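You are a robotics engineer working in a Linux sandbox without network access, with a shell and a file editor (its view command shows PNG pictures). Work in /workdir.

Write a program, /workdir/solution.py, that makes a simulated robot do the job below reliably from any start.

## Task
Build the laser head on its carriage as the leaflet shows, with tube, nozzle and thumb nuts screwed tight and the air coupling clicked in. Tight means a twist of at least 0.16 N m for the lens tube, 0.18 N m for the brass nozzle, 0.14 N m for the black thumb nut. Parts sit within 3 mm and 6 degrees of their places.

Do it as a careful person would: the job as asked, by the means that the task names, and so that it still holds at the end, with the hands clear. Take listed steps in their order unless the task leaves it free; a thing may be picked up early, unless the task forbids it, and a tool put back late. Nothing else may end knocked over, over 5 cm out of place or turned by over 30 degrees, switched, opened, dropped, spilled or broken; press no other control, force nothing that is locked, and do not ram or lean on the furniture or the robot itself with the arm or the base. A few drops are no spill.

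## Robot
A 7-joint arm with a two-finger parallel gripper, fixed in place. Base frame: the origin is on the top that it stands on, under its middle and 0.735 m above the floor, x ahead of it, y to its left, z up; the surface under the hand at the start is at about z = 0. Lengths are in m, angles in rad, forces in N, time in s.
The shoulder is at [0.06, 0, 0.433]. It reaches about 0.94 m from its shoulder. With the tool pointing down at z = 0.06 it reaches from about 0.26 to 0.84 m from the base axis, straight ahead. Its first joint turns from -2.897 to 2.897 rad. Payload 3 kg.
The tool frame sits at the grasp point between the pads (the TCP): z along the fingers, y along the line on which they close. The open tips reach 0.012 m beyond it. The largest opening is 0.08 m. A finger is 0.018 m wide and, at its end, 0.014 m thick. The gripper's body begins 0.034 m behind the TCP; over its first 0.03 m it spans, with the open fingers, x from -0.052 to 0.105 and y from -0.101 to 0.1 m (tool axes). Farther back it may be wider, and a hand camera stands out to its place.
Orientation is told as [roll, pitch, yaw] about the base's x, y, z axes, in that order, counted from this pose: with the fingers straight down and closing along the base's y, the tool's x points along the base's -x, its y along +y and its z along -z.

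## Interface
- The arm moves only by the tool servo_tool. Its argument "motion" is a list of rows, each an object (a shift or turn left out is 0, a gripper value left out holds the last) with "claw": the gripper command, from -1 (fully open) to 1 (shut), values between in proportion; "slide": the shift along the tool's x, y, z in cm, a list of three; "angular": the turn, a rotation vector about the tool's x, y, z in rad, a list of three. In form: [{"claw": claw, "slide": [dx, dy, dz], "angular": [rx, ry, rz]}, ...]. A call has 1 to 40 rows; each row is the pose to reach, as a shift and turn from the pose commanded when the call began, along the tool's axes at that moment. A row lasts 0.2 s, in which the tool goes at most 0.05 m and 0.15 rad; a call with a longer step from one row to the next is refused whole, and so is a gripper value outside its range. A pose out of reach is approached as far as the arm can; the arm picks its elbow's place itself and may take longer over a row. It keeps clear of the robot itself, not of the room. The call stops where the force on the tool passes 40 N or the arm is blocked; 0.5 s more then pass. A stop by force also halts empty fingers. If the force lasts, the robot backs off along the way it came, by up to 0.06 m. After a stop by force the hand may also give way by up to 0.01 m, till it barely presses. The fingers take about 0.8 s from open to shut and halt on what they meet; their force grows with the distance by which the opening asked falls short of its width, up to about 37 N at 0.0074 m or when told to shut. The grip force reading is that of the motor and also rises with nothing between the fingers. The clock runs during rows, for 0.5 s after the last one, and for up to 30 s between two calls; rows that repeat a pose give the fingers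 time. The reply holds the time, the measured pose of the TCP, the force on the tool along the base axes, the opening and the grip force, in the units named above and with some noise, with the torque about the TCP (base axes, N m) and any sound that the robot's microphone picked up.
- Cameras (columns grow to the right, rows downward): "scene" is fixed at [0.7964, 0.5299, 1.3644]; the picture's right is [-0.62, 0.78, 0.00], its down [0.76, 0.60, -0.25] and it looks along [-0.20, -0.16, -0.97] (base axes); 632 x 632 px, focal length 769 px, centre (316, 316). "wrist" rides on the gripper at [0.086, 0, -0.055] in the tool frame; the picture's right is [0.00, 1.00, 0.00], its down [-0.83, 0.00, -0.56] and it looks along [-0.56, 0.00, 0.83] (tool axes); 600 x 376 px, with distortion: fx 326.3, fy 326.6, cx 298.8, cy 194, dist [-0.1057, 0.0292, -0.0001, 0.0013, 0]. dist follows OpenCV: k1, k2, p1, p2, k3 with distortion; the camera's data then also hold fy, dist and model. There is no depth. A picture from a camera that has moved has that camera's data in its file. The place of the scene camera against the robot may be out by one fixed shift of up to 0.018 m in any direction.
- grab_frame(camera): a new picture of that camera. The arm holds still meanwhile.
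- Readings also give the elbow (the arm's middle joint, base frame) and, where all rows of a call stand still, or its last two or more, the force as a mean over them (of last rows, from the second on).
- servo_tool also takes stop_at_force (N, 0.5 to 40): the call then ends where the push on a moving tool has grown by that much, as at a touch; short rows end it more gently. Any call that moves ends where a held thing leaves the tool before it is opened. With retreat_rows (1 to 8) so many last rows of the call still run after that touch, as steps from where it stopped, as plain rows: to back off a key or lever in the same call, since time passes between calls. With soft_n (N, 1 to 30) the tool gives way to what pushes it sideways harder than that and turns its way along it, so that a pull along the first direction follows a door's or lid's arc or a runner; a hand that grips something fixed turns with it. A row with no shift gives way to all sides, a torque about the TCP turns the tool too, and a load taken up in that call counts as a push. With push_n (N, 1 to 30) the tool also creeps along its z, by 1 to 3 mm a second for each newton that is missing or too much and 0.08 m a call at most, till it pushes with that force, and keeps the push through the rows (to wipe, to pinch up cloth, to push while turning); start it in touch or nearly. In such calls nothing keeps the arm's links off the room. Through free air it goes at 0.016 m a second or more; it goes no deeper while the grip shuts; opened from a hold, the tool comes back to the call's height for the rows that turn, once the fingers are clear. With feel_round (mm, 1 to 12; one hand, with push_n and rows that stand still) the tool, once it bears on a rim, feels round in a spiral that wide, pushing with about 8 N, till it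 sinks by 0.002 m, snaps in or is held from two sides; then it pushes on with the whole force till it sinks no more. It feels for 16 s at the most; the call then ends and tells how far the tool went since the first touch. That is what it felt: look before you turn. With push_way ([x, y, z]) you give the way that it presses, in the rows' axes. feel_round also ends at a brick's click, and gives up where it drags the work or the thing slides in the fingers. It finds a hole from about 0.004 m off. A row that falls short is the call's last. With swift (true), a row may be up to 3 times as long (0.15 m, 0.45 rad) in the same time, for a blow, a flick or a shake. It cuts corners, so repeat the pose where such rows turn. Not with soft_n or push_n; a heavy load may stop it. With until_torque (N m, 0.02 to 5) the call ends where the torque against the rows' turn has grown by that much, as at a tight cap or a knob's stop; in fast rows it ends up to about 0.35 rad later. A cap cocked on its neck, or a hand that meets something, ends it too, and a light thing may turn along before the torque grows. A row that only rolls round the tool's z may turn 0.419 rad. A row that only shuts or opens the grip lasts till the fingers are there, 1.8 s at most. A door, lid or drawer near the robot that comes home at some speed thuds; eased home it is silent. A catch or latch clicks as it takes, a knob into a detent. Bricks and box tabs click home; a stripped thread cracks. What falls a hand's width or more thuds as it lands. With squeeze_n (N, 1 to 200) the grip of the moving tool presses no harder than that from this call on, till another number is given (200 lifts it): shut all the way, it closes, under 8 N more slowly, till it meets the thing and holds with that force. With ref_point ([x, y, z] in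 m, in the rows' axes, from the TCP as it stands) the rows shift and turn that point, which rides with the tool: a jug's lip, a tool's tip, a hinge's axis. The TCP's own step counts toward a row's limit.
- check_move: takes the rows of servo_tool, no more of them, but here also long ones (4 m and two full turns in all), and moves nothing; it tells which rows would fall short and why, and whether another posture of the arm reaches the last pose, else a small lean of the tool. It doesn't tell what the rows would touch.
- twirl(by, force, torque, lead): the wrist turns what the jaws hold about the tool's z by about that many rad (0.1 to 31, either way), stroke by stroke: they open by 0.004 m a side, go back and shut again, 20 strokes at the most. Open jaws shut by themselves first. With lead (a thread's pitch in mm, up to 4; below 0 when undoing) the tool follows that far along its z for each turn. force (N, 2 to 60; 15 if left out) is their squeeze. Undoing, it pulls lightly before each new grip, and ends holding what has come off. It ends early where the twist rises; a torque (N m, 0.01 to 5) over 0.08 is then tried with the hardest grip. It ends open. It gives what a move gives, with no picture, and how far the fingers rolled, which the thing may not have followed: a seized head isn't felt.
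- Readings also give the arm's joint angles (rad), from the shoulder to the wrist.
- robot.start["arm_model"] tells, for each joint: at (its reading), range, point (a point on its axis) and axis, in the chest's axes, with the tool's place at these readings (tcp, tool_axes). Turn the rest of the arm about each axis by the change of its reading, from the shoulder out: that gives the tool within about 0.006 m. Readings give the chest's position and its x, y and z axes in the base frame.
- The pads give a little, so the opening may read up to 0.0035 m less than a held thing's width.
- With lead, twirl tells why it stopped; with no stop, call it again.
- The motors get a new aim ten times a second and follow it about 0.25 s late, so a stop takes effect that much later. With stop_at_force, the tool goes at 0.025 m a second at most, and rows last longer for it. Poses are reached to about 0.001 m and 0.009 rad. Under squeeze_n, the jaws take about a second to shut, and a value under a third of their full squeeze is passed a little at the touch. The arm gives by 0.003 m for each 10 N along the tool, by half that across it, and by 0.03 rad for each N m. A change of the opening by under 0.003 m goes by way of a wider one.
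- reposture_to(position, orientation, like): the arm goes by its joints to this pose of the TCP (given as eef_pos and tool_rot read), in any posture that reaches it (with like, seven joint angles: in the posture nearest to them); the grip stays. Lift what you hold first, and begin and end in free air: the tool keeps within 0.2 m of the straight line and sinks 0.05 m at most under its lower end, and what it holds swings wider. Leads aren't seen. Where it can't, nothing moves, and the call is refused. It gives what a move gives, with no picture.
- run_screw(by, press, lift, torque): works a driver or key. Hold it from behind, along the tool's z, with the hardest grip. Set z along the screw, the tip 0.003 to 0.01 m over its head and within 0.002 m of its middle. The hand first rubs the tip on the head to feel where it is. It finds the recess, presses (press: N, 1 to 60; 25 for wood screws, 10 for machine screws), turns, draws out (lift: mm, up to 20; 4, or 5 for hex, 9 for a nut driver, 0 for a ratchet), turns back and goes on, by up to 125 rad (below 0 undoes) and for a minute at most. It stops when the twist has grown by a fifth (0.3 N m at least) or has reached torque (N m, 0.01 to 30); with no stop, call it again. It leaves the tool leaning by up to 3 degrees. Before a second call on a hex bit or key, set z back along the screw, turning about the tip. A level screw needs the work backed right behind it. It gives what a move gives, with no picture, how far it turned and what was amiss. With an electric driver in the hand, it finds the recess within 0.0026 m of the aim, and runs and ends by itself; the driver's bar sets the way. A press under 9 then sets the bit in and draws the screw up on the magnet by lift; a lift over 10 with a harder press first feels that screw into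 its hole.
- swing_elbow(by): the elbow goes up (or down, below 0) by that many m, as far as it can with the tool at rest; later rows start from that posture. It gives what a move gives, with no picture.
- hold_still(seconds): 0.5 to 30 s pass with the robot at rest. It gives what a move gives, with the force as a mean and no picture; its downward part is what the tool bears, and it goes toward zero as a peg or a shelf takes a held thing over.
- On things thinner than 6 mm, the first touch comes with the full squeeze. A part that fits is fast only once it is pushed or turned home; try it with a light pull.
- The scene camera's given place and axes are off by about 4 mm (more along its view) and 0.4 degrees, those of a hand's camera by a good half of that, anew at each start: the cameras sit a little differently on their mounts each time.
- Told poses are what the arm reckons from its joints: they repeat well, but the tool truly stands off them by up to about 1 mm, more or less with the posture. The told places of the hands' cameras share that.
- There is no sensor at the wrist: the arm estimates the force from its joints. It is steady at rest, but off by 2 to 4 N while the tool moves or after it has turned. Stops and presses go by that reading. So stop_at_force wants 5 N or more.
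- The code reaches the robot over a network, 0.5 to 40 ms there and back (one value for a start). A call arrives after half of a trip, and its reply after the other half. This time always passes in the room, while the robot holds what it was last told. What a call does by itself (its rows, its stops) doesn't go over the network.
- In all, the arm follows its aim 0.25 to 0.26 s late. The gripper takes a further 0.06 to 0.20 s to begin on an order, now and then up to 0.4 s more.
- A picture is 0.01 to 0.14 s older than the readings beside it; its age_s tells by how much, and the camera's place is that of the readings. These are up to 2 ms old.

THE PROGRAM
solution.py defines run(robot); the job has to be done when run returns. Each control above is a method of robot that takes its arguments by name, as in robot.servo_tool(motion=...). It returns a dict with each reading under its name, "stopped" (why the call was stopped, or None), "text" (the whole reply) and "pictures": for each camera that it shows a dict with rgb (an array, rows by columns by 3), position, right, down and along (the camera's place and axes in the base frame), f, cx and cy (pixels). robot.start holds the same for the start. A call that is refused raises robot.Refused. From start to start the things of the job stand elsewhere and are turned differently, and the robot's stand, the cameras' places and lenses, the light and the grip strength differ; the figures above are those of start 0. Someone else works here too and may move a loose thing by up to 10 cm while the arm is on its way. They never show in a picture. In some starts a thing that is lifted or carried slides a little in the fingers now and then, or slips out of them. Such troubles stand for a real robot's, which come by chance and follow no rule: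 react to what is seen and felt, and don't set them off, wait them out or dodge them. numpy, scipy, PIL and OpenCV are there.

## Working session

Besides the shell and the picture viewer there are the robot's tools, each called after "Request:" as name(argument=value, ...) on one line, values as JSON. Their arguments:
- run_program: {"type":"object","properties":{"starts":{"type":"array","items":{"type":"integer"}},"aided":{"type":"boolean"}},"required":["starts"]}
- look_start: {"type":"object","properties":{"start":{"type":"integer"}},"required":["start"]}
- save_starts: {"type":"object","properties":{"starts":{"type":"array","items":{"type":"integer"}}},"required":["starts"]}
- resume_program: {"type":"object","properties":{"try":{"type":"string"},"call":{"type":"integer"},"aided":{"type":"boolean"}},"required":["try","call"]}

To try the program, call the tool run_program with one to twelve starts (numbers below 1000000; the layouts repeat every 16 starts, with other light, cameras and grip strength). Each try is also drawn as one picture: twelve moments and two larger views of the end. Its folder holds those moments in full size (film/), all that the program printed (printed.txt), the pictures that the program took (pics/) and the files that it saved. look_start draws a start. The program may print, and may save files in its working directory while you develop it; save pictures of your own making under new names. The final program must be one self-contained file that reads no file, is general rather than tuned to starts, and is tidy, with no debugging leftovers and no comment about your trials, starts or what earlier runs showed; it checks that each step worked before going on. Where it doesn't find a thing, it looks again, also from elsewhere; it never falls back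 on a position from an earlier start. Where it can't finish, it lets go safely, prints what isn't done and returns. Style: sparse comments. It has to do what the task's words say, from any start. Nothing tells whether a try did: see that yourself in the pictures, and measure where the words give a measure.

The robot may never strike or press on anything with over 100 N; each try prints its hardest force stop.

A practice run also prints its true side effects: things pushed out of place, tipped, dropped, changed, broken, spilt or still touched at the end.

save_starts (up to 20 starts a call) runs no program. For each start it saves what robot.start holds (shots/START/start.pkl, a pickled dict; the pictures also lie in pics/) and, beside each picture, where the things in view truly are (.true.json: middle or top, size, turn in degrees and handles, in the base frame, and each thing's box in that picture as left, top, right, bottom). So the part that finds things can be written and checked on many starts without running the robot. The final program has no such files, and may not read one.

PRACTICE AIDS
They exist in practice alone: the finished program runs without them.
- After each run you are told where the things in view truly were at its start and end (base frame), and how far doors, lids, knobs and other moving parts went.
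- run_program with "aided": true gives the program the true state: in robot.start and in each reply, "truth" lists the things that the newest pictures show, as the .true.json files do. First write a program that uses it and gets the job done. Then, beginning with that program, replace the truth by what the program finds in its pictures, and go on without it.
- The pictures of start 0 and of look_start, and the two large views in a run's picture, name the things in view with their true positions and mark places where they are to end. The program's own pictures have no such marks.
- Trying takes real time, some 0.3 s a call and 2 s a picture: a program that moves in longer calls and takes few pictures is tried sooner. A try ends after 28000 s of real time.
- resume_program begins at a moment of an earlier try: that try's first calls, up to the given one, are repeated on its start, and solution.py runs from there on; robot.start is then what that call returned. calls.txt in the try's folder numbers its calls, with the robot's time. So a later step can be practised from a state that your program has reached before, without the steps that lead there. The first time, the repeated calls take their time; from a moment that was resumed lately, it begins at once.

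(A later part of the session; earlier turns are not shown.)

```bash
cd /workdir; cat src/80_hand.py
```

```text
# ---------------------------------------------------------------- picking up and putting down

# For each kind: the TCP's height over the foot of an upright part, and the stretch of it that the pads can hold.
GRIPS = {"spacer": (13.7, 0, 10), "wheel": (13.7, 3, 8.5), "nut": (14.5, 4, 13), "pointer": (32, 0, 34),
         "coupling": (27, 10.5, 24), "slide": (33, 0, 36), "tube": (30, 4, 28), "lens": (19, 0, 15),
         "ring": (13.7, 0, 8.5), "nozzle": (14.5, 0, 15)}
SQUEEZE, STAND_OFF, LEAST_ROOM, WIDEST = 30, 0.055, 0.002, 0.08
# The tool's tilts at picking up and at putting down that tip a part over by about a quarter turn.
TIPPINGS = [(0.9, -0.62), (0.85, -0.54), (0.78, -0.46)]
# `then` is the tilt at which to put the part down if it cannot go to its place as it is, `rest` how it rests then.
Grip = namedtuple("Grip", "pose width opening then rest")


class Dropped(Trouble):
    """The part is no longer in the fingers."""


def headroom(tilt):
    """How high the TCP has to be for the hand to clear a level surface."""
    return max(hang(FINGER, tilt) + 0.0015, hang(HAND_BODY, tilt) + 0.004)


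def hang(points, tilt):
    """How far under the TCP these points of the tool's frame reach."""
    return -(points @ Pose(np.zeros(3), 0, tilt).axes[2]).min()


def width_across(part, way):
    if part.kind == "slide":
        return 0.012 if abs(part.axes[:, 0] @ way) > 0.7 else 0.030
    return 2 * part.shape.radius


def hull_points(part):
    if part.kind == "slide":
        points = box_points((-0.006, -0.015, 0), (0.006, 0.015, part.shape.height), 0.008)
    else:
        points = np.vstack([circle((0, 0, z * MM), r * MM, 12)[0]
                            for z0, z1, r0, r1, _ in part.shape.bands for z, r in ((z0, r0), (z1, r1))])
    return part.foot + points @ part.axes.T


def resting(part, rest):
    """The part as it comes to rest on the bench when it is let go."""
    axis = part.axes[:, 2]
    level = {"upright": UP, "inverted": -UP, "lying": unit(axis * (1, 1, 0))}[rest]
    axes = turn(unit(np.cross(axis, level)) * np.arccos(np.clip(axis @ level, -1, 1))) @ part.axes
    part = part.moved(part.middle, axes, rest)
    return part.moved(part.middle - hull_points(part)[:, 2].min() * UP, axes)


def facing(part):
    """The bearing of a lying part or of the slide's arrow; None if the part can be gripped from any side."""
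    if part.rest == "lying":
        return bearing(part.axes[:, 2])
    return bearing(part.axes[:, 0]) if part.kind == "slide" else None


def grip_yaws(part, step):
    if facing(part) is None:
        return np.radians(np.arange(0, 360, step))
    return facing(part) + np.radians(np.arange(0, 360, 180 if part.rest == "lying" else 90))


def pad_hold(part, tcp, axes):
    """How long a stretch of the part lies between the pads."""
    line = part.foot + np.outer(np.arange(*GRIPS[part.kind][1:], 0.5) * MM, part.axes[:, 2])
    x, _, z = ((line - tcp) @ axes).T
    return 0.5 * MM * np.sum((np.abs(x) < 0.0085) & (z < TIP - 0.0005) & (z > -0.006))


def pad_place(part, yaw, tilt, then):
    """Where the pads hold much of the part and the hand clears the bench, now and at the later tilt; or None."""
    hull, axes = hull_points(part), Pose(part.middle, yaw, tilt).axes
    lowest, needed, best = at_height(part.middle, hull[:, 2].min() + headroom(tilt)), headroom(then), (0, None)
    for along, rise in np.mgrid[-0.02:0.0201:0.001, 0:0.0161:0.002].reshape(2, -1).T:
        tcp = lowest + along * heading(yaw) + rise * UP
        held, fall = pad_hold(part, tcp, axes), max(0, needed - hang((hull - tcp) @ axes, then))
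        if held > 0.0045 and fall < 0.005:
            best = max(best, (min(held, 0.014) - fall - 0.02 * abs(along) + 0.002, (along, tcp[2])), key=lambda b: b[0])
    return best[1]


def grip_choices(part):
    """Sets of gripping poses, each with its `then` and `rest`: first those that bring the part nearer to upright."""
    def poses(tilt, then):
        yaws = grip_yaws(part, 12)[:1 if part.rest == "lying" and tilt != then else None]
        if part.rest == "upright":
            return [Pose(part.foot + max(GRIPS[part.kind][0] * MM, headroom(tilt)) * UP, yaw, tilt) for yaw in yaws]
        places = [pad_place(part, yaw, tilt, then) for yaw in yaws[:4]]
        return [Pose(at_height(part.middle, place[1]) + place[0] * heading(yaw), yaw, tilt)
                for yaw, place in zip(yaws, cycle(places)) if place]

    if part.rest != "upright":
        for tilts in TIPPINGS:
            for tilt, then in (tilts, tilts[::-1]) if part.rest == "inverted" else (tilts,):
                if found := poses(tilt, then):
                    yield found, then, "upright" if part.rest == "lying" else "lying"
            if part.rest == "lying" and found:
                break
    for tilts in ((0.0,), (0.2, -0.2, 0.35, -0.35, 0.5, -0.5, 0.62, -0.62, 0.72, 0.82)):
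        if found := [pose for tilt in tilts for pose in poses(tilt, tilt)]:
            yield found, None, part.rest


class Hand(Cell):
    """Handles the parts. `held` is the one in the fingers, in the tool's frame."""

    def __init__(self, robot):
        super().__init__(robot)
        self.held, self.held_opening, self.failed = None, 0.0, []

    def locate(self, kind):
        """The part of this kind that is surest on the map; the bench is searched if there is none."""
        def known():
            parts = [part for part in self.parts if part.kind == kind]
            return max(parts, key=lambda part: min(part.votes, 0.6) - 0.2 * apart(part.middle, near), default=None)

        near = self.arm.tcp * (1, 1, 0)
        for distance in (0.22, 0.3, 0.16):
            views = self.sweep(near, distance, [])
            while not known() and (view := next(views, None)):
                self.note(view)
            if known():
                return known()
            self.fallen = True
        raise Trouble(f"no {kind} was found")

    def best_grip(self, part, poses, then, rest):
        """Of the poses, the one that is in reach, clear of other things, and shows the part on the way in."""
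        arm, best = self.arm, (-np.inf, None)
        poses = [pose for pose in poses if self.failures(pose, 0.25) < 2]
        poses = poses and list(compress(poses, self.room(poses, 0, part, NO_LOAD) > LEAST_ROOM))
        if not poses:
            return None
        ready = [pose.back(STAND_OFF) for pose in poses]
        good = self.reachable(ready, poses) & (self.room(ready, 0.05, part, NO_LOAD) > LEAST_ROOM)
        seen = self.in_sight(carried(ready, CAMERA_AT[None])[:, 0], part.middle, part)
        for pose, in_view in zip(compress(poses, good), seen[good]):
            width = width_across(part, pose.axes[:, 1])
            span = width + 2 * abs((part.middle - pose.p) @ pose.axes[:, 1])
            way_in = [pose.back(d) for d in (0, 0.012, 0.025, 0.04)]
            cost = arm.effort(pose) + self.later_strain(part, pose) + self.failures(pose, 0.6)
            cost += 8 * width + 2 * abs(pose.tilt)
            for opening in (min(span + 0.012, WIDEST), span + 0.006):
                room = min(self.room(way_in, opening, part, NO_LOAD).min(),
                           self.room([pose], (width + span) / 2, part, NO_LOAD)[0])
                merit = 200 * min(room, 0.008) + 60 * (opening - span) + 2 * in_view - cost
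                if room > LEAST_ROOM and merit > best[0]:
                    best = (merit, Grip(pose, width, opening, pose.tilt if then is None else then, rest))
        return best[1]

    def failures(self, pose, angle):
        """How often a grip within that angle of this one has failed."""
        return sum(apart(pose.p, other.p) < 0.01 and abs(wrap(pose.yaw - other.yaw)) < angle
                   and abs(pose.tilt - other.tilt) < 0.4 * angle for other in self.failed)

    def later_strain(self, part, pose):
        """What this grip asks of the wrist at the part's place, where the slide goes in only one way round."""
        if part.kind != "slide" or part.rest != "upright":
            return 0.0
        yaw = pose.yaw + self.ground.yaw - bearing(part.axes[:, 0])
        return 2 * self.arm.kin.strain(Pose(self.ground.spot(SLOT, 0), yaw))

    def corner_grips(self, part, aside):
        """Poses for a part in a tight corner, by a random search.

        They may hold it near the pads' edge, or stand to one side so that the closing fingers draw it out.
        """
        random, yaws, floor = np.random.default_rng(0), grip_yaws(part, 1), hull_points(part)[:, 2].min()
        aside *= WIDEST / 2 - part.shape.radius - 0.003
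        opening = 2 * (part.shape.radius + aside) + 0.006

        def pose(about, lean, along, rise, side):
            yaw, tilt = yaws[int(about * len(yaws)) % len(yaws)], -0.62 + 1.47 * np.clip(lean, 0, 1)
            offset = turn_z(yaw) @ (0.03 * (along - 0.5), np.copysign(aside, side - 0.5), 0)
            z = floor + headroom(tilt) + max(rise - 0.4, 0) * part.shape.height
            return Pose(at_height(part.middle, z) + offset, yaw, tilt if abs(tilt) > 0.08 else 0.0)

        def merits(tries):
            poses = [pose(*one) for one in tries]
            ready = [pose.back(STAND_OFF) for pose in poses]
            room = np.minimum(*(self.room(some, opening, part, NO_LOAD) for some in (poses, ready)))
            held = np.array([pad_hold(part, pose.p, pose.axes) for pose in poses])
            merit = np.minimum(room, 0.0045) + 0.3 * np.minimum(held, 0.008) + 3 * np.minimum(held - 0.0035, 0)
            return merit - 0.003 * np.abs(tries[:, 1:3] - (0.42, 0.5)).sum(1) - 0.03 * ~self.reachable(ready)

        tries = random.random((800, 5))
        scores = merits(tries)
        for count, spread in ((40, 0.1), (40, 0.06), (30, 0.04), (20, 0.03), (15, 0.02), (10, 0.01), (10, 0.01)):
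            steps = spread * random.normal(size=(count, 300 // count, 5)) * (0.3, 1, 2, 3, 0)
            steps[:, 0] = 0
            near = tries[np.argsort(-scores)[:count], None] + steps
            scores = merits(near.reshape(-1, 5)).reshape(count, -1)
            tries, scores = near[np.arange(count), scores.argmax(1)], scores.max(1)
        return [one for one in (pose(*one) for one in tries) if pad_hold(part, one.p, one.axes) > 0.003]

    def choose_grip(self, part):
        corners = ((self.corner_grips(part, aside), None, part.rest) for aside in (0, 1))
        grips = (self.best_grip(part, *choice) for choice in chain(grip_choices(part), corners))
        return next(filter(None, grips), None)

    def adjusted(self, grip, old, new):
        """The grip as it follows the part to where that was seen anew, or None if it no longer does there."""
        by = 0.0 if facing(old) is None else wrap(facing(new) - facing(old))
        pose = Pose(new.middle + turn_z(by) @ (grip.pose.p - old.middle), grip.pose.yaw + by, grip.pose.tilt)
        return self.best_grip(new, [pose], grip.then, grip.rest) if abs(by) < 0.3 else None

    def approach(self, part):
        """Brings the open hand before the part; returns the grip that is planned, or None if there is none."""
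        for _ in range(15):
            grip = self.choose_grip(part)
            if not grip:
                break
            try:
                self.travel(grip.pose.back(STAND_OFF), grip.opening)
                return grip
            except Trouble:
                self.failed += 2 * [grip.pose]
        return None

    def pick(self, kind):
        """Closes the fingers on a part of this kind, after a last look at it from near; returns the grip."""
        arm, eyes = self.arm, []
        for _ in range(10):
            part = self.locate(kind)
            planned = self.approach(part)
            if not planned:
                part.votes -= 0.3
                view = len(eyes) < 2 and self.look_at(part.middle, 0.16, part, eyes)
                if not view:
                    break
                eyes.append(view.eye)
                self.note(view)
                continue
            seen = [other for other in self.note(arm.look()) if other.kind == kind and other.trust > 0.65
                    and other.rest == part.rest and apart(other.middle, part.middle) < 0.012]
            if not seen:
                self.failed.append(planned.pose)
                part.votes -= 0.3
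                continue
            part, grip = seen[0], self.adjusted(planned, part, seen[0])
            if not grip:
                continue
            if abs(grip.opening - planned.opening) > 0.001:
                arm.jaws(grip.opening)
            if arm.move(grip.pose.back(0.04), 0.01) and self.close_on(part, grip.pose, grip.width):
                return grip
            self.failed.append(grip.pose)
            arm.jaws(grip.opening)
            arm.move(grip.pose.back(STAND_OFF))
        raise Trouble(f"the {kind} could not be picked up")

    def close_on(self, part, pose, width):
        """Goes in to the pose and grips; True if the fingers are then on something of that width."""
        arm = self.arm
        if arm.feel(pose, 8, 0.005):
            return False
        arm.jaws(0, squeeze_n=SQUEEZE)
        if not -0.006 < arm.opening - width < 0.0015:
            return False
        self.take(part)
        return True

    def take(self, part):
        """Notes how the part sits in the fingers, which have squared it to the pads."""
        arm, axes = self.arm, self.arm.axes.T @ part.axes
        lengthwise, closing = unit(axes[:, 2] * (1, 0, 1)), np.array([0, 1.0, 0])
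        across = max((closing, -closing, np.cross(closing, lengthwise), np.cross(lengthwise, closing)),
                     key=lambda way: way @ axes[:, 0])
        middle = (part.middle - arm.tcp) @ arm.axes * (1, 0, 1)
        self.hold(part.moved(middle, np.c_[across, np.cross(lengthwise, across), lengthwise]))
        self.held_opening = arm.opening
        self.forget(part)

    def hold(self, part):
        self.held, self.load = part, hull_points(part) if part else NO_LOAD

    def held_at(self, pose):
        return self.held.moved(pose.p + pose.axes @ self.held.middle, pose.axes @ self.held.axes)

    def held_now(self):
        return self.held_at(Frame(self.arm.tcp, self.arm.axes))

    def check_fingers(self):
        arm = self.arm
        if arm.opening < self.held_opening - 0.005 or arm.state["grasp_force"] < 3:
            kind, self.fallen = self.held.kind, True
            self.hold(None)
            raise Dropped(f"the {kind} left the fingers")

    def carry(self, goal):
        try:
            self.travel(goal)
        finally:
            self.check_fingers()

    @property
    def upright_tilt(self):
        """The tool's tilt at which the held part stands upright."""
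        axis = self.held.axes[:, 2]
        tilt = float(np.arctan2(axis[0], -axis[2]))
        return tilt if abs(tilt) > 0.03 else 0.0

    def holding_at(self, foot, yaw):
        """The tool's pose that has the held part upright with its foot at that place."""
        pose = Pose(foot, yaw, self.upright_tilt)
        return pose.shifted(-pose.axes @ self.held.foot)

    def measure_hold(self):
        """How far the part lies along the pads from where it is thought to be, and how well it shows."""
        view, part, axes = self.arm.look(), self.held_now(), self.arm.axes
        before = part.middle
        part.fit([view], [(*0.002 * axes[:, 0], 0, 0, 0), (*0.0005 * axes[:, 1], 0, 0, 0)], (6, 4, 3, 2, 2))
        return (part.middle - before) @ axes, part.share

    def free_place(self, tilt, rest):
        """A near pose for putting the held part on bare bench, where it can then be gripped in the best way."""
        arm, height = self.arm, max(hang(self.load, tilt), headroom(tilt))
        x, y = np.meshgrid(np.arange(-0.45, 0.46, 0.03), np.arange(-0.39, 0.1, 0.03))
        spots = self.ground.origin + np.c_[x.ravel(), y.ravel(), 0 * x.ravel()] @ self.ground.frame.T
        reach = np.linalg.norm((spots - arm.kin.shoulder)[:, :2], axis=1)
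        bare = self.bench.at(spots[:, None] + circle((0, 0, 0), 0.05, 8)[0]).min(1) > 0.6
        clear = gap(spots[:, None] + 0.01 * UP, self.solids())
        good = bare & (reach > 0.34) & (reach < 0.72) & (clear > 0.04)
        cost = np.linalg.norm(spots - arm.tcp, axis=1) - 4 * np.minimum(clear, 0.08)
        opening = self.held_opening + 0.016
        for spot in spots[good][np.argsort(cost[good])][:25]:
            poses = [Pose(spot + height * UP, arm.pose.yaw + by, tilt) for by in np.radians(np.arange(0, 360, 20))]
            poses.sort(key=arm.effort)
            above = [pose.shifted(OVER_PARTS * UP) for pose in poses]
            behind = [pose.back(STAND_OFF) for pose in poses]
            fits = self.reachable(poses, above, behind, slack=0.12)
            fits &= self.room(poses, opening) > min(0.02, height + 0.0035 - headroom(tilt))
            fits &= self.room(behind, opening) > 0.015
            for pose in list(compress(poses, fits))[::2]:
                part = resting(self.held_at(pose), rest)
                if self.best_grip(part, *next(grip_choices(part))):
                    return pose
        raise Trouble("there is no free place on the bench")

    def put_down(self, tilt, rest):
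        """Sets the held part on the bench with the tool at that tilt, and draws back."""
        arm, goal = self.arm, self.free_place(tilt, rest)
        self.carry(goal.shifted(0.015 * UP))
        arm.feel(goal.at(at_height(goal.p, max(goal.p[2] - 0.002, headroom(tilt)))))
        part = resting(self.held_now(), rest)
        part.votes, part.grain, self.fallen = 0.5, 0.002, True
        self.let_go(0.014)
        arm.move(arm.pose.back(STAND_OFF))
        self.sightings.append(part)

    def let_go(self, play):
        self.arm.jaws(self.held_opening + play)
        self.hold(None)

    def fetch(self, kind):
        """Ends holding a part of this kind upright, from straight above."""
        for _ in range(8):
            grip = self.pick(kind)
            if self.upright_tilt == 0 and abs(self.held.foot[0]) < 0.002:
                return
            self.put_down(grip.then, grip.rest)
        raise Trouble(f"the {kind} could not be gripped from above")
```

```bash
cd /workdir; cat src/90_job.py
```

```text
# ---------------------------------------------------------------- the job

# Heights of the part's foot: `entry` where it meets its place, `start` where a push or a turn has to take over,
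# `seat` where it ends. `torque` is the twist that makes a thread tight;
# at the opening `span` the fingertips meet the part's top.
Step = namedtuple("Step", "name kind xy entry start seat torque span")
SIDES = (("left", STUDS[0]), ("right", STUDS[1]))
STEPS = [Step(f"{side} spacer", "spacer", xy, 0.066, 0.034, 0.034, 0, 0.0115) for side, xy in SIDES]
STEPS += [Step(f"{side} wheel", "wheel", xy, 0.066, 0.044, 0.044, 0, 0.014) for side, xy in SIDES]
STEPS += [Step(f"{side} thumb nut", "nut", xy, 0.066, 0.062, 0.0555, 0.14, 0.014) for side, xy in SIDES]
STEPS += [Step("air coupling", "coupling", AIR_HOLE, 0.060, 0.055, 0.050, 0, 0.002),
          Step("pointer", "pointer", POINTER_HOLE, 0.060, 0.042, 0.042, 0, 0.002),
          Step("mirror slide", "slide", SLOT, 0.060, 0.042, 0.042, 0, 0.002),
          Step("lens tube", "tube", BOSS, 0.068, 0.064, 0.060, 0.16, 0.012),
          Step("lens", "lens", BOSS, 0.096, 0.090, 0.090, 0, 0.004),
          Step("seal ring", "ring", BOSS, 0.105, 0.096, 0.096, 0, 0.02),
          Step("nozzle", "nozzle", BOSS, 0.105, 0.0935, 0.0895, 0.18, 0.001)]
PITCH = 1.0


class Job(Hand):
    def __init__(self, robot):
        super().__init__(robot)
        self.felt_errors = [0.0006]

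    def part_at(self, step, foot):
        return Part(step.kind, self.ground.spot(step.xy, foot + SHAPES[step.kind].height / 2), self.ground.frame)

    def roomiest(self, poses, opening):
        room = np.minimum(self.room(poses, opening, load=NO_LOAD), 0.008)
        effort = np.array([self.arm.effort(pose) for pose in poses])
        return poses[np.argmax(200 * room - effort - 10 * ~self.reachable(poses, slack=0.15))]

    def insert(self, step):
        """Lowers the held part into its place as far as it goes without a push or a turn."""
        arm, ground = self.arm, self.ground
        yaws = ground.yaw + np.radians(np.arange(0, 360, 10))
        if step.kind == "slide":
            yaws = [ground.yaw - bearing(TOOL_DOWN @ self.held.axes[:, 0])]
        elif step.torque:
            # With the wrist wound back, the first stroke catches the thread before the fingers let go.
            yaws = arm.kin.azimuth(ground.spot(step.xy, 0)) + arm.kin.middle + np.radians(np.arange(90, 131, 10))
        poses = [self.holding_at(ground.spot(step.xy, step.start), yaw) for yaw in yaws]
        yaw = self.roomiest(poses, self.held_opening + 0.008).yaw

        def at(z):
            return self.holding_at(ground.spot(step.xy, z), yaw)

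        self.carry(at(step.entry + 0.016))
        shift, share = self.measure_hold()
        if share > 0.35 and np.abs(shift).max() < 0.002:
            self.hold(self.held.moved(self.held.middle + shift, self.held.axes))
        arm.feel(at(step.entry + 0.005), 5, 0.004) or arm.feel(at(step.start - 0.003))
        for _ in range(3):
            self.check_fingers()
            before = self.held_now().foot[2]
            if before < step.start + 0.0013:
                return
            captive = "held from two sides" in arm.press(6, 4, feel_round=4)
            if self.held_now().foot[2] > before - 0.0015:
                break
        self.check_fingers()
        if not captive:
            arm.move(arm.pose.shifted((step.entry + 0.016 - step.start) * UP), 0.01)
            raise Trouble(f"the {step.name} did not go in")

    def screw(self, step):
        """Turns the part down its thread; True if it came tight."""
        arm, margins = self.arm, [1.8, 1.6, 1.4]
        self.hold(None)
        for squeeze in [15] + 7 * [28]:
            before = arm.tcp[2]
            text = self.twirl(step, 1, force=squeeze, torque=margins[0] * step.torque)
            if "rose to the torque" in text:
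                return True
            if before - arm.tcp[2] < 0.0005:
                margins.pop(0)
            if not margins or "hold nothing" in text:
                break
            arm.move(Pose(self.ground.spot(step.xy, arm.tcp[2]), arm.pose.yaw))
        return False

    def twirl(self, step, sense, **options):
        text = self.arm.call("twirl", by=31 * sense, lead=PITCH * sense, **options)["text"]
        self.arm.resync()
        return text

    def click(self):
        """Pushes the coupling home; True if it then stands a light pull."""
        arm = self.arm
        for force in (15, 22):
            arm.press(force, 10)
            home = arm.pose
            if arm.feel(home.shifted(0.008 * UP), 6, 0.001) and arm.tcp[2] < home.p[2] + 0.004:
                return True
        return False

    def fasten(self, step):
        """Makes the inserted part fast if it has to be, and lets go; True if that worked."""
        if step.torque:
            return self.screw(step)
        fast = step.kind != "coupling" or self.click()
        self.let_go(0.008)
        return fast

    def feel_foot(self, step):
        """The height of the foot of what stands in the place, by a light touch on its top; None if nothing does."""
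        arm, height = self.arm, SHAPES[step.kind].height + TIP

        def at(z):
            return arm.pose.at(self.ground.spot(step.xy, z + height))

        arm.move(arm.pose.at(at_height(arm.tcp, max(at(step.entry + 0.004).p[2], arm.tcp[2]))), 0.015)
        arm.jaws(step.span)
        arm.move(at(step.entry + 0.004), 0.005)
        touched = arm.feel(at(step.seat + 0.005), 5, 0.004) or arm.feel(at(step.seat - 0.004))
        foot = arm.tcp[2] - height
        arm.move(at(step.entry + 0.008), 0.015)
        return foot if touched else None

    def take_back(self, step, foot):
        """Takes a part that does not sit right out of its place again, if the fingers find it there."""
        arm, part = self.arm, self.part_at(step, foot)
        pose = self.roomiest(next(grip_choices(part))[0], 2 * part.shape.radius + 0.008)
        width = width_across(part, pose.axes[:, 1])
        above = pose.shifted((step.entry - foot + part.shape.height + 0.004) * UP)
        self.travel(above, width + 0.008)
        if not self.close_on(part, pose, width):
            arm.jaws(width + 0.008)
            arm.move(above, 0.01)
            return
        for _ in range(7 if step.torque else 3):
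            if not arm.feel(arm.pose.at(above.p), 8):
                self.check_fingers()
                return
            if step.torque:
                self.twirl(step, -1, force=40)
                arm.jaws(0, squeeze_n=SQUEEZE)
        self.let_go(0.008)
        raise Trouble(f"the {step.name} is stuck")

    def sits_right(self, step, fast):
        """Checks the part by touch, twice if need be, as a touch may push it home; if it fails it is taken back."""
        for _ in range(2):
            foot = self.feel_foot(step)
            if foot is None:
                return False
            if fast and abs(foot - step.seat - np.median(self.felt_errors)) < 0.0019:
                self.felt_errors.append(foot - step.seat)
                return True
        self.take_back(step, foot)
        return False

    def install(self, step):
        """Fits one part, and tries again from wherever a failure has left it."""
        place, self.fallen, self.failed = self.ground.spot(step.xy, 0), False, []
        placed, fast, trouble = False, step.start == step.seat, None
        for _ in range(9):
            try:
                if placed:
                    if self.sits_right(step, fast):
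                        self.ground.fitted.append(self.part_at(step, step.seat))
                        return
                    placed, self.fallen, trouble = False, True, Trouble(f"the {step.name} does not sit right")
                if self.held:
                    self.put_down(np.clip(self.upright_tilt, -0.62, 0.9), "upright")
                self.fetch(step.kind)
                self.insert(step)
                placed, fast = True, self.fasten(step)
            except Dropped as dropped:
                placed, trouble = apart(self.arm.tcp, place) < 0.015, dropped
            except Trouble as other:
                trouble = other
        raise trouble

    def withdraw(self):
        """Leaves the hand empty and well above the work."""
        arm = self.arm
        if self.held:
            try:
                self.put_down(np.clip(self.upright_tilt, -0.62, 0.9), "upright")
            except Trouble:
                pass
        arm.feel(arm.pose.at(at_height(arm.tcp, max(arm.tcp[2], 0.24))), 10, 0.005)


def run(robot):
    job, left = Job(robot), list(STEPS)
    try:
        job.survey([step.kind for step in STEPS])
        while left:
            job.install(left[0])
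            left.pop(0)
    except Trouble as trouble:
        print(f"Stopped: {trouble}. Not fitted: {', '.join(step.name for step in left)}.")
    job.withdraw()
```

```bash
cd /workdir; cat src/10_base.py src/50_room.py src/60_arm.py
```

```text
"""Builds the laser head on its carriage in the order that the leaflet shows."""
from collections import namedtuple
from functools import lru_cache
from itertools import chain, compress, cycle

import cv2
import numpy as np
from scipy import ndimage, optimize
from scipy.sparse import csgraph
from scipy.spatial.transform import Rotation

MM = 0.001
UP = np.array([0.0, 0.0, 1.0])


# ---------------------------------------------------------------- geometry

def unit(v):
    return v / np.maximum(np.linalg.norm(v, axis=-1, keepdims=True), 1e-12)


def wrap(angle):
    return (angle + np.pi) % (2 * np.pi) - np.pi


def turn(vector):
    return cv2.Rodrigues(np.asarray(vector, float))[0]


def turn_z(angle):
    c, s = np.cos(angle), np.sin(angle)
    return np.array([[c, -s, 0], [s, c, 0], [0, 0, 1.0]])


def heading(angle):
    return np.array([np.cos(angle), np.sin(angle), 0.0])


def bearing(v):
    return float(np.arctan2(v[1], v[0]))


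def at_height(p, z):
    return np.array([p[0], p[1], z])


def apart(a, b):
    return float(np.hypot(a[0] - b[0], a[1] - b[1]))


def circle(centre, radius, count):
    """Points and tangents of a level circle."""
    a = (np.arange(count) + 0.5) * 2 * np.pi / count
    out = np.c_[np.cos(a), np.sin(a), 0 * a]
    return np.asarray(centre) + radius * out, np.c_[-out[:, 1], out[:, 0], 0 * a]


def along_edges(corners, step, closed=True):
    """Points and tangents along a polygon."""
    corners = np.asarray(corners, float)
    ends = np.roll(corners, -1, 0) if closed else corners[1:]
    points, tangents = [], []
    for a, b in zip(corners, ends):
        n = max(1, int(np.linalg.norm(b - a) / step))
        points.append(a + np.outer((np.arange(n) + 0.5) / n, b - a))
        tangents.append(np.tile(unit(b - a), (n, 1)))
    return np.vstack(points), np.vstack(tangents)


def octagon(x, y0, y1, cut, z):
    return np.array([[-x + cut, y0, z], [x - cut, y0, z], [x, y0 + cut, z], [x, y1 - cut, z],
                     [x - cut, y1, z], [-x + cut, y1, z], [-x, y1 - cut, z], [-x, y0 + cut, z]])


def behind_box(points, eye, low, high):
    """Which points the box hides from the eye."""
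    d = eye - points
    d = np.where(np.abs(d) < 1e-9, 1e-9, d)
    a, b = (np.asarray(low) - points) / d, (np.asarray(high) - points) / d
    enter, leave = np.minimum(a, b).max(-1), np.maximum(a, b).min(-1)
    return (enter < leave) & (leave > 1e-3) & (enter < 1)


# ---------------------------------------------------------------- the hand among its obstacles

TOOL_DOWN = np.diag([-1.0, 1.0, -1.0])
TIP = 0.012


class Pose:
    """A place of the TCP; yaw turns the tool about the vertical, tilt then raises its camera side."""

    def __init__(self, p, yaw, tilt=0.0):
        self.p, self.yaw, self.tilt = np.array(p, float), float(yaw), float(tilt)
        self.axes = turn_z(yaw) @ turn((0, tilt, 0)) @ TOOL_DOWN

    def shifted(self, by):
        return Pose(self.p + by, self.yaw, self.tilt)

    def at(self, p):
        return Pose(p, self.yaw, self.tilt)

    def back(self, distance):
        return self.shifted(-distance * self.axes[:, 2])


Frame = namedtuple("Frame", "p axes")


def between(a, b, pace):
    """Poses on the straight line from a to b; longer moves start and end gently."""
    yaw_by = wrap(b.yaw - a.yaw)
    count = int(np.ceil(max(np.linalg.norm(b.p - a.p) / pace, np.hypot(yaw_by, b.tilt - a.tilt) / 0.1, 1)))
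    shares = np.arange(1, count + 1) / count
    if count > 1:
        shares = np.r_[0.4 / count, shares[:-1], 1 - 0.35 / count, 1]
    return [Pose(a.p + t * (b.p - a.p), a.yaw + t * yaw_by, a.tilt + t * (b.tilt - a.tilt)) for t in shares]


def box_points(low, high, step):
    """Points on the faces of a box."""
    axes = [np.linspace(a, b, int(np.ceil((b - a) / step)) + 1) for a, b in zip(low, high)]
    points = np.stack(np.meshgrid(*axes), -1).reshape(-1, 3)
    return points[(np.isclose(points, low) | np.isclose(points, high)).any(1)]


HAND_BODY = np.vstack([
    box_points((-0.019, -0.101, -0.100), (0.019, 0.101, -0.035), 0.02),
    box_points((-0.019, -0.101, -0.035), (0.019, 0.101, -0.035), 0.008),
    box_points((-0.052, -0.015, -0.081), (-0.030, 0.015, -0.044), 0.008),
    (0.089, 0, -0.067) + box_points((-0.0125, -0.014, -0.0125), (0.0125, 0.014, 0.0125), 0.008) @ turn((0, 0.6, 0)),
    circle((0, 0, -0.108), 0.045, 28)[0], circle((0, 0, -0.14), 0.045, 14)[0],
    box_points((-0.02, -0.086, -0.135), (0.03, -0.05, -0.108), 0.03)])
FINGER = np.vstack([box_points((-0.009, 0, -0.006), (0.009, 0.014, TIP), 0.006),
                    box_points((-0.010, 0.010, -0.020), (0.010, 0.021, -0.016), 0.01),
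                    box_points((-0.0105, 0.010, -0.034), (0.0105, 0.027, -0.026), 0.01)])


def finger_points(opening):
    one = FINGER + (0, opening / 2, 0)
    return np.vstack([one, one * (1, -1, 1)])


class Box:
    def __init__(self, origin, axes, low, high):
        low, high = np.array(low, float), np.array(high, float)
        self.middle, self.axes, self.half = origin + axes @ (low + high) / 2, axes, (high - low) / 2
        self.radius = float(np.linalg.norm(self.half))

    def distance(self, points):
        d = np.abs((points - self.middle) @ self.axes) - self.half
        return np.linalg.norm(np.maximum(d, 0), axis=-1) + np.minimum(d.max(-1), 0)

    def hides(self, points, eye):
        return behind_box((points - self.middle) @ self.axes, (eye - self.middle) @ self.axes, -self.half, self.half)


class Cylinder:
    def __init__(self, foot, radius, height, axis=UP):
        self.middle, self.axis, self.half = foot + axis * height / 2, axis, np.array([radius, height / 2])
        self.radius = float(np.linalg.norm(self.half))

    def distance(self, points):
        rel = points - self.middle
        lengthwise = rel @ self.axis
        across = np.linalg.norm(rel - lengthwise[..., None] * self.axis, axis=-1)
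        d = np.stack([across, np.abs(lengthwise)], -1) - self.half
        return np.linalg.norm(np.maximum(d, 0), axis=-1) + np.minimum(d.max(-1), 0)


def gap(points, solids):
    """For each set of points (the last axis but one) its least distance from the solids, 0.1 m at most."""
    middle = points.mean(-2)
    reach = np.linalg.norm(points - middle[..., None, :], axis=-1).max(-1)
    least = np.full(points.shape[:-2], 0.1)
    for solid in solids:
        near = solid.distance(middle) - reach < least
        if near.any():
            least[near] = np.minimum(least[near], solid.distance(points[near]).min(-1))
    return least


def carried(poses, points):
    """Points of the tool's frame at each pose."""
    return np.array([pose.p for pose in poses])[:, None] + points @ np.array([pose.axes.T for pose in poses])


LEAFLET_WIDTH, LEAFLET_LENGTH, LEAFLET_LEAN = 0.42, 0.305, 0.49


def greenness(view):
    """How much each pixel looks like the bench, in light or shade."""
    tint = tints(cv2.GaussianBlur(view.light, (0, 0), 1.0)) - bench_tint(view)
    return (np.clip((0.5 - tint[..., 0]) / 0.2, 0, 1) * np.clip((0.55 - np.abs(tint[..., 1])) / 0.2, 0, 1)
            * np.clip(tint[..., 2] + 3.5, 0, 1)).astype(np.float32)


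class Bench:
    """A map of where the bare bench has been seen."""
    LOW, SHAPE, STEP = np.array([-0.3, -1.0]), (350, 500), 0.004

    def __init__(self):
        self.green = np.zeros(self.SHAPE[::-1], np.float32)

    def add(self, view):
        level, known = level_map(view, greenness(view), self.LOW, self.SHAPE, self.STEP, 0.0)
        self.green = np.maximum(self.green, level * known)

    def at(self, points):
        cells = (np.asarray(points)[..., :2] - self.LOW) / self.STEP
        flat = cells.reshape(-1, 2)
        values = ndimage.map_coordinates(self.green, flat.T[::-1], order=1)
        return values.reshape(cells.shape[:-1])

    def find_leaflet(self, origin, axes):
        """The middle of the leaflet's foot behind the carriage, its axes, and how well it shows."""
        row = np.linspace(-0.2, 0.2, 21)
        inside = np.array([[x, y, 0] for x in row for y in (0.006, 0.016)])
        before = np.array([[x, y, 0] for x in row for y in (-0.006, -0.016)])
        beside = np.array([[s * x, y, 0] for s in (-1, 1) for x in (0.222, 0.235) for y in (0.004, 0.012)])
        feet = np.array([[x, y, 0] for x in np.arange(-0.25, 0.25, 0.008) for y in np.arange(0.09, 0.33, 0.004)])
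        feet, best = origin + feet @ axes.T, (-9.0, None, None)
        for yaw in np.radians(np.arange(-16, 17, 2)):
            frame = axes @ turn_z(yaw)
            a, b, c = (self.at(feet[:, None] + z @ frame.T).mean(1) for z in (inside, before, beside))
            score = b - a + 0.25 * c
            if score.max() > best[0]:
                best = (float(score.max()), feet[score.argmax()], frame)
        return best[1], best[2], best[0]


# ---------------------------------------------------------------- the arm

class Trouble(Exception):
    """A step did not work."""


class Kinematics:
    def __init__(self, start):
        model = start["arm_model"]
        origin, frame = np.array(start["chest position"]), np.array(start["chest axes"]).T
        self.zero, self.limits = np.array(model["at"]), np.array(model["range"])
        self.points = origin + np.array(model["point"]) @ frame.T
        self.axes = unit(np.array(model["axis"]) @ frame.T)
        self.tcp = origin + frame @ np.array(model["tcp"])
        self.tool = Rotation.from_euler("xyz", start["tool_rot"]).as_matrix() @ TOOL_DOWN
        self.shoulder, self.middle = self.points[0], -self.limits[6].mean()

    def forward(self, q):
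        """TCP, tool axes, joint points and joint axes for each row of joint angles."""
        frame, shift = np.tile(np.eye(3), (len(q), 1, 1)), np.zeros((len(q), 3))
        points, axes = [], []
        for k in range(7):
            points.append(shift + frame @ self.points[k])
            axes.append(frame @ self.axes[k])
            frame = frame @ Rotation.from_rotvec(np.outer(q[:, k] - self.zero[k], self.axes[k])).as_matrix()
            shift = points[-1] - frame @ self.points[k]
        return shift + frame @ self.tcp, frame @ self.tool, np.stack(points, 1), np.stack(axes, 1)

    def azimuth(self, p):
        return bearing(p - self.shoulder)

    def twist(self, pose):
        """The tool's yaw against the arm's direction, as the last joint has to give it."""
        return self.middle + wrap(pose.yaw - self.azimuth(pose.p) - self.middle)

    def strain(self, pose):
        """Grows from 0 as the last joint nears its stops."""
        return 8 * max(0.0, abs(self.twist(pose) - self.middle) - 2.5)

    def solve(self, poses, slack=0.06, like=None):
        """Postures for the poses, elbow-up or like a given one: whether each is in reach, its angles and points."""
        goal, goal_axes = np.array([pose.p for pose in poses]), np.array([pose.axes for pose in poses])
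        q = [[self.azimuth(pose.p), 0.6, 0, 2.0, 0, 0.6, -self.twist(pose)] for pose in poses] if like is None else like
        low, high = self.limits[:, 0] + slack, self.limits[:, 1] - slack
        low[3] = 0.6
        for _ in range(40):
            q = np.clip(q, low, high)
            tcp, tool, points, axes = self.forward(q)
            miss = np.c_[goal - tcp, 0.3 * Rotation.from_matrix(goal_axes @ tool.transpose(0, 2, 1)).as_rotvec()]
            if np.abs(miss).max() < 2e-4:
                break
            slope = np.concatenate([np.cross(axes, tcp[:, None] - points), 0.3 * axes], 2)
            mobility = np.tile([1, 1, 0.15, 1, 1, 1, 1], (len(q), 1))
            for _ in range(2):
                free = slope * mobility[..., None]
                square = free.transpose(0, 2, 1) @ free + 1e-5 * np.eye(6)
                step = (free @ np.linalg.solve(square, miss[..., None]))[..., 0] * mobility
                mobility = mobility * ~((q <= low) & (step < 0) | (q >= high) & (step > 0))
            q = q + step / np.maximum(1, np.abs(step).max(1, keepdims=True) / 0.3)
        return np.abs(miss).max(1) < 8e-4, q, points

    @staticmethod
    def link_gap(points, solids):
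        """The distance of the forearm and wrist from the solids and from the bench."""
        elbow, wrist, flange = points[:, 3], points[:, 4], points[:, 6]
        least = np.full(len(points), 0.1)
        balls = [(wrist, 0.085), (flange, 0.06)] + [(wrist + t * (elbow - wrist), 0.075) for t in (0.25, 0.5, 0.75)]
        for middle, radius in balls:
            least = np.minimum(least, middle[:, 2] - radius)
            for solid in solids:
                least = np.minimum(least, solid.distance(middle) - radius)
        return least


class Arm:
    """Moves the tool and keeps track of the pose that it was last told."""

    def __init__(self, robot):
        self.robot, self.state = robot, robot.start
        self.kin = Kinematics(robot.start)
        self.fix = np.zeros(6)
        self.resync()

    @property
    def tcp(self):
        return np.array(self.state["eef_pos"], float)

    @property
    def axes(self):
        return Rotation.from_euler("xyz", self.state["tool_rot"]).as_matrix() @ TOOL_DOWN

    @property
    def opening(self):
        return float(self.state["opening"])

    @property
    def pose(self):
        """The told pose, without any roll."""
        level = self.aim_axes @ TOOL_DOWN
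        yaw = bearing(level[:, 1]) - np.pi / 2
        tilt = float(np.arctan2(-level[2, 0], level[2, 2]))
        return Pose(self.aim, yaw, tilt if abs(tilt) > 0.03 else 0.0)

    def effort(self, pose):
        return 0.3 * abs(self.kin.twist(pose) - self.kin.twist(self.pose)) + self.kin.strain(pose)

    def resync(self):
        self.aim, self.aim_axes = self.tcp, self.axes

    def call(self, name, **arguments):
        try:
            self.state = getattr(self.robot, name)(**arguments)
        except self.robot.Refused as refusal:
            raise Trouble(f"{name} was refused ({refusal})") from refusal
        return self.state

    def arrived(self, goal):
        if self.state["stopped"] or "out of reach" in self.state["text"] or np.linalg.norm(self.tcp - goal.p) > 0.008:
            self.resync()
            return False
        self.aim, self.aim_axes = goal.p.copy(), goal.axes
        return True

    def move(self, goal, pace=0.03, **options):
        """Goes straight to the goal, so far in each row; True if it got there."""
        poses = between(self.pose, goal, pace)
        for first in range(0, len(poses), 40):
            some = poses[first:first + 40]
            rows = [{"slide": ((pose.p - self.aim) @ self.aim_axes * 100).tolist(),
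                     "angular": Rotation.from_matrix(self.aim_axes.T @ pose.axes).as_rotvec().tolist()}
                    for pose in some]
            self.call("servo_tool", motion=rows, **options)
            if not self.arrived(some[-1]):
                return False
        return True

    def swing(self, goal, posture):
        """Goes to the goal by the joints, which all turn evenly; True if it got there."""
        orientation = Rotation.from_matrix(goal.axes @ TOOL_DOWN).as_euler("xyz")
        try:
            self.call("reposture_to", position=goal.p.tolist(), orientation=orientation.tolist(), like=posture.tolist())
        except Trouble:
            return False
        return self.arrived(goal)

    def feel(self, goal, force=5.0, pace=0.002):
        """Goes slowly toward the goal; True if it touched something on the way."""
        return not self.move(goal, pace, stop_at_force=force)

    def press(self, force, rows, **options):
        self.call("servo_tool", motion=[{}] * rows, push_n=force, **options)
        self.resync()
        return self.state["text"]

    def jaws(self, opening, **options):
        self.call("servo_tool", motion=[{"claw": float(np.clip(1 - opening / 0.04, -1, 1))}], **options)

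    def look(self):
        picture = self.robot.grab_frame(camera="wrist")["pictures"]["wrist"]
        return View(picture, self.fix, (self.tcp, self.axes, self.opening))
```

```bash
cd /workdir; cat dev/t24.py; cat dev/lib.py; cat dev/mc.py; cat dev/build.sh; cat dev/cl.sh
```

```text
from lib import *
def show(job,goal,op):
    t=time.time()
    try: r=job.route(goal,op)
    except Trouble: print('   no way %.1fs'%(time.time()-t)); return False
    print('   way %.1fs'%(time.time()-t),' | '.join('%s tw %.0f tilt %.2f q3 %.1f q4 %.2f'%(s.pose.p.round(3),np.degrees(job.arm.kin.twist(s.pose)),s.pose.tilt,s.posture[2],s.posture[3]) for s in r),'room',[round(job.swing_room(a.posture,b.posture,op)*1000) for a,b in zip(r,r[1:])]); return True
def test(d,done,kind,x,y,others=(),z=0,rest='upright',yaw=0,tw=0):
    job=offline(d,done); put_arm(job,Pose(job.ground.spot(STUDS[0],0.1),tw+job.arm.kin.azimuth(job.ground.origin)),0.02); p=add_part(job,kind,x,y,yaw,rest); p.middle[2]+=z
    for o in others: add_part(job,*o)
    for k in range(15):
        g=job.choose_grip(p)
        if not g: print(kind,'none'); return
        print(kind,'tw %.0f tilt %.2f'%(np.degrees(job.arm.kin.twist(g.pose)),g.pose.tilt))
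        if show(job,g.pose.back(STAND_OFF),g.opening): break
        job.failed+=2*[g.pose]
    put_arm(job,g.pose,g.width); job.take(p)
    show(job,job.free_place(g.then,g.rest).shifted(0.015*UP),g.width)
if __name__=='__main__':
    test('runs/022_start12',2,'wheel',0.1632,0.0533,[('nut',0.201,0.253),('coupling',.248,.195)])
    test('runs/022_start41',1,'spacer',0.344,-0.0613,tw=2.5)
    test('runs/022_start41',1,'spacer',0.344,-0.0613,tw=0)
    test('runs/016_start27',7,'pointer',0.18,-0.043)
    test('runs/022_start31',1,'spacer',0.2414,0.0942)
    test('runs/022_start31',1,'spacer',0.4,0.4)
import glob, pickle, json, sys, time
for f in sorted(glob.glob('/workdir/src/[0-9]*.py')): exec(compile(open(f).read(),f,'exec'))
from cam import grid, up, load
def dots(view,pts,k=3,im=None,col=(255,255,0)):
    if im is None: im=up(view.rgb,k)
    for u,v in view.project(pts):
        cv2.circle(im,(int(round(((u+0.5)*k-0.5)*16)),int(round(((v+0.5)*k-0.5)*16))),12,col,-1,cv2.LINE_AA,4)
    return im
def tapview(f,fix=None):
    g=pickle.load(open(f,'rb')); s=g['state']
    hand=(np.array(s['eef_pos']),Rotation.from_euler('xyz',s['tool_rot']).as_matrix()@TOOL_DOWN,s['opening']) if g['cam']=='wrist' else None
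    v=View(g['pic'],fix,hand); v.g=g; return v
np.set_printoptions(precision=4,suppress=True,linewidth=200)
import os
NAMES={'steel spacer':'spacer','white guide wheel':'wheel','black thumb nut':'nut','red dot pointer':'pointer','air coupling':'coupling','blue mirror slide':'slide','lens tube':'tube','mounted lens':'lens','red seal ring':'ring','brass nozzle':'nozzle'}
def runviews(d):
    cal=pickle.load(open(d+'/cal.pkl','rb'))
    out=[]
    for f in sorted(glob.glob(d+'/g*.pkl')):
        v=tapview(f); v.correct(cal['fix'] if v.g['cam']=='wrist' else cal['scene_fix']); v.f=f; out.append(v)
    return cal,out
RUNS=[d for d in sorted(glob.glob('/workdir/runs/01[01]_*')) if os.path.exists(d+'/cal.pkl')]
def crop(v,p,half=0.03,n=96):
    c=v.project(np.array(p,float)); s=half/v.pixel_size(np.array(p,float))
    M=np.array([[2*s/n,0,c[0]-s],[0,2*s/n,c[1]-s]])
    return cv2.warpAffine(v.rgb,M,(n,n),flags=cv2.INTER_CUBIC|cv2.WARP_INVERSE_MAP)
class Fake:
    class Refused(Exception): pass
    def __init__(s,start): s.start=start
def offline(d,done,pose=None,opening=0.08):
    """A Job with the map of that run, the truth as its parts and the arm at the pose."""
    cal=pickle.load(open('/workdir/'+d+'/cal.pkl','rb')); job=Job(Fake(cal['start']))
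    job.bench.green=cal['green']; job.ground=Ground(np.r_[cal['ground'][0],cal['ground'][1]],job.bench); job.arm.fix=cal['fix']
    for step in STEPS[:done]: job.ground.fitted.append(job.part_at(step,step.seat))
    if pose is not None: put_arm(job,pose,opening)
    return job
def put_arm(job,pose,opening):
    q=job.arm.kin.solve([pose],0.0)[1][0]
    job.arm.state=dict(job.arm.state,eef_pos=pose.p.tolist(),tool_rot=Rotation.from_matrix(pose.axes@TOOL_DOWN).as_euler('xyz').tolist(),opening=opening); job.arm.state['joint angles']=q.tolist(); job.arm.resync()
def add_part(job,kind,x,y,yaw=0,rest='upright'):
    r=[p for p in resting_poses(kind) if p[0]==rest][0]
    p=Part(kind,np.array([x,y,r[2]]),turn_z(yaw)@r[1],rest); p.votes=1; job.sightings.append(p); return p
from lib import *
from multiprocessing import Pool
L=pickle.load(open('layouts.pkl','rb'))
pool={}
for o,fr,parts,d in L.values():
    for k,c,t in parts: pool.setdefault(k,[]).append((c-o)@fr)
DONE={s.kind:i for i,s in reversed(list(enumerate(STEPS)))}
dirs=[d[9:] for d in sorted(glob.glob('/workdir/runs/01[56]_*')+glob.glob('/workdir/runs/021_*')) if os.path.exists(d+'/cal.pkl')]
dirs=list({int(d.split('start')[1])%16:d for d in dirs}.values())
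def one(seed):
    cv2.setNumThreads(1); r=np.random.default_rng(seed); d=dirs[seed%len(dirs)]; job=offline(d,0); g=job.ground; out=[]
    for st in STEPS:
        while True:
            c=pool[st.kind][r.integers(len(pool[st.kind]))]+r.normal(size=3)*0.04; p=g.spot(c,0.005); R=SHAPES[st.kind].radius
            if 0.16<np.hypot(*p[:2])<0.905 and min(s.distance(p) for s in job.solids())>R+0.001 and all(apart(p,q.middle)>0.035 for q in job.sightings): break
        add_part(job,st.kind,p[0],p[1],r.uniform(0,6.28))
    parts=list(job.sightings)
    for st,p in zip(STEPS,parts):
        put_arm(job,Pose(g.spot(st.xy,0.13),job.arm.kin.azimuth(g.origin)),0.02); job.failed=[]; t=time.time(); res='noroute'
        for k in range(15):
            gr=job.choose_grip(p)
            if not gr: res='none'; break
            try: job.route(gr.pose.back(STAND_OFF),gr.opening); res='ok'; break
            except Trouble: job.failed+=2*[gr.pose]
        if res!='ok':
            keep=job.sightings; job.sightings=[p]; job.failed=[]; res+=' alone:%s'%bool(job.choose_grip(p)); job.sightings=keep
        out.append((res,k,st.kind,d[5:],p.middle[:2].round(3),((p.middle-g.origin)@g.frame)[:2].round(3),round(float(np.hypot(*p.middle[:2])),3),None if not gr else round(gr.pose.tilt,2),round(time.time()-t,1),seed))
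        job.sightings.remove(p); g.fitted.append(job.part_at(st,st.seat))
    return out
if __name__=='__main__':
    with Pool(2) as P: R=sum(P.map(one,range(int(sys.argv[1]),int(sys.argv[2])),1),[])
    print(len(R),'tilted',sum(bool(r[7]) for r in R),'slow',sum(r[8]>3 for r in R),'retries',sum(r[1]>0 for r in R))
    for r in R:
        if r[0]!='ok': print(*r)
#!/bin/bash
# build.sh [extra files]: concatenates src into solution.py
cd /workdir; cat src/[0-9]*.py "$@" > solution.py; python3 -m py_compile solution.py && wc -l solution.py
#!/bin/bash
grep -E "^(STEP|HOLD|IN|FAST|FOOT|TAKEBACK|PUT|END|  !|  REF)" runs/$1/log.txt | cut -c1-${2:-110} | tr '\n' '|' | sed 's/|STEP/\nSTEP/g' | cut -c1-${3:-900}; echo
```

```bash
cd /workdir; ls runs/022_start41 | head -20; ls runs/022_start41/pics | head; cd dev; time python3 t24.py 2>&1 | cut -c1-330
```

```text
cal.pkl
calls.txt
film
film.png
g0002.pkl
g0004.pkl
g0006.pkl
g0008.pkl
g0010.pkl
g0012.pkl
g0016.pkl
g0019.pkl
g0030.pkl
g0037.pkl
g0056.pkl
h0037.pkl
log.txt
pics
printed.txt
solution.py
000_scene.json
000_scene.png
000_wrist.json
000_wrist.png
002_wrist.json
002_wrist.png
005_wrist.json
005_wrist.png
007_wrist.json
007_wrist.png
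wheel tw 129 tilt -0.62
   way 0.1s [0.517 0.22  0.162] tw -2 tilt 0.00 q3 0.0 q4 2.36 | [0.203 0.064 0.08 ] tw 138 tilt -0.62 q3 0.0 q4 2.93 room [6]
   way 1.9s [0.206 0.062 0.067] tw 139 tilt -0.62 q3 0.2 q4 2.92 | [0.232 0.142 0.092] tw 108 tilt -0.64 q3 0.0 q4 2.84 | [0.276 0.248 0.108] tw 136 tilt -0.51 q3 0.0 q4 2.60 | [0.299 0.275 0.067] tw 153 tilt -0.62 q3 0.0 q4 2.34 room [10, 32, 54]
spacer tw 60 tilt -0.62
   no way 1.4s
spacer tw 36 tilt -0.62
   no way 1.8s
spacer tw 216 tilt 0.82
   no way 1.3s
spacer tw -120 tilt 0.82
   no way 1.4s
spacer none
spacer tw 36 tilt -0.62
   way 1.4s [0.387 0.343 0.1  ] tw -4 tilt 0.00 q3 0.0 q4 2.42 | [0.381 0.167 0.164] tw 63 tilt -0.24 q3 0.0 q4 2.77 | [0.299 0.027 0.147] tw 33 tilt -0.37 q3 0.1 q4 2.94 | [ 0.315 -0.074  0.125] tw 40 tilt -0.62 q3 0.1 q4 2.93 room [24, 23, 25]
   no way 2.3s
pointer tw 188 tilt -0.62
   way 0.1s [0.46  0.275 0.122] tw -5 tilt 0.00 q3 0.0 q4 2.40 | [ 0.211 -0.05   0.077] tw 186 tilt -0.62 q3 -0.0 q4 2.93 room [7]
   way 0.1s [ 0.215 -0.05   0.082] tw 186 tilt -0.62 q3 0.0 q4 2.92 | [0.267 0.288 0.117] tw 174 tilt -0.62 q3 0.0 q4 2.40 room [10]
spacer tw 21 tilt 0.20
   way 0.1s [0.567 0.271 0.162] tw -1 tilt 0.00 q3 0.0 q4 2.11 | [0.249 0.102 0.069] tw 20 tilt 0.20 q3 -0.4 q4 2.97 room [20]
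   way 0.0s [0.248 0.102 0.065] tw 20 tilt 0.20 q3 -0.1 q4 3.00 | [0.289 0.267 0.08 ] tw 19 tilt 0.20 q3 -0.0 q4 2.66 room [18]
spacer tw -2 tilt 0.00
   way 0.0s [0.567 0.271 0.1  ] tw -1 tilt 0.00 q3 0.0 q4 2.07 | [0.4   0.4   0.069] tw -2 tilt 0.00 q3 0.0 q4 2.21 room [17]
   way 0.0s [0.4   0.4   0.064] tw -2 tilt 0.00 q3 0.0 q4 2.21 | [0.409 0.387 0.064] tw 0 tilt 0.00 q3 0.0 q4 2.22 room [48]
real	0m27.818s
user	0m27.132s
sys	0m0.868s
```

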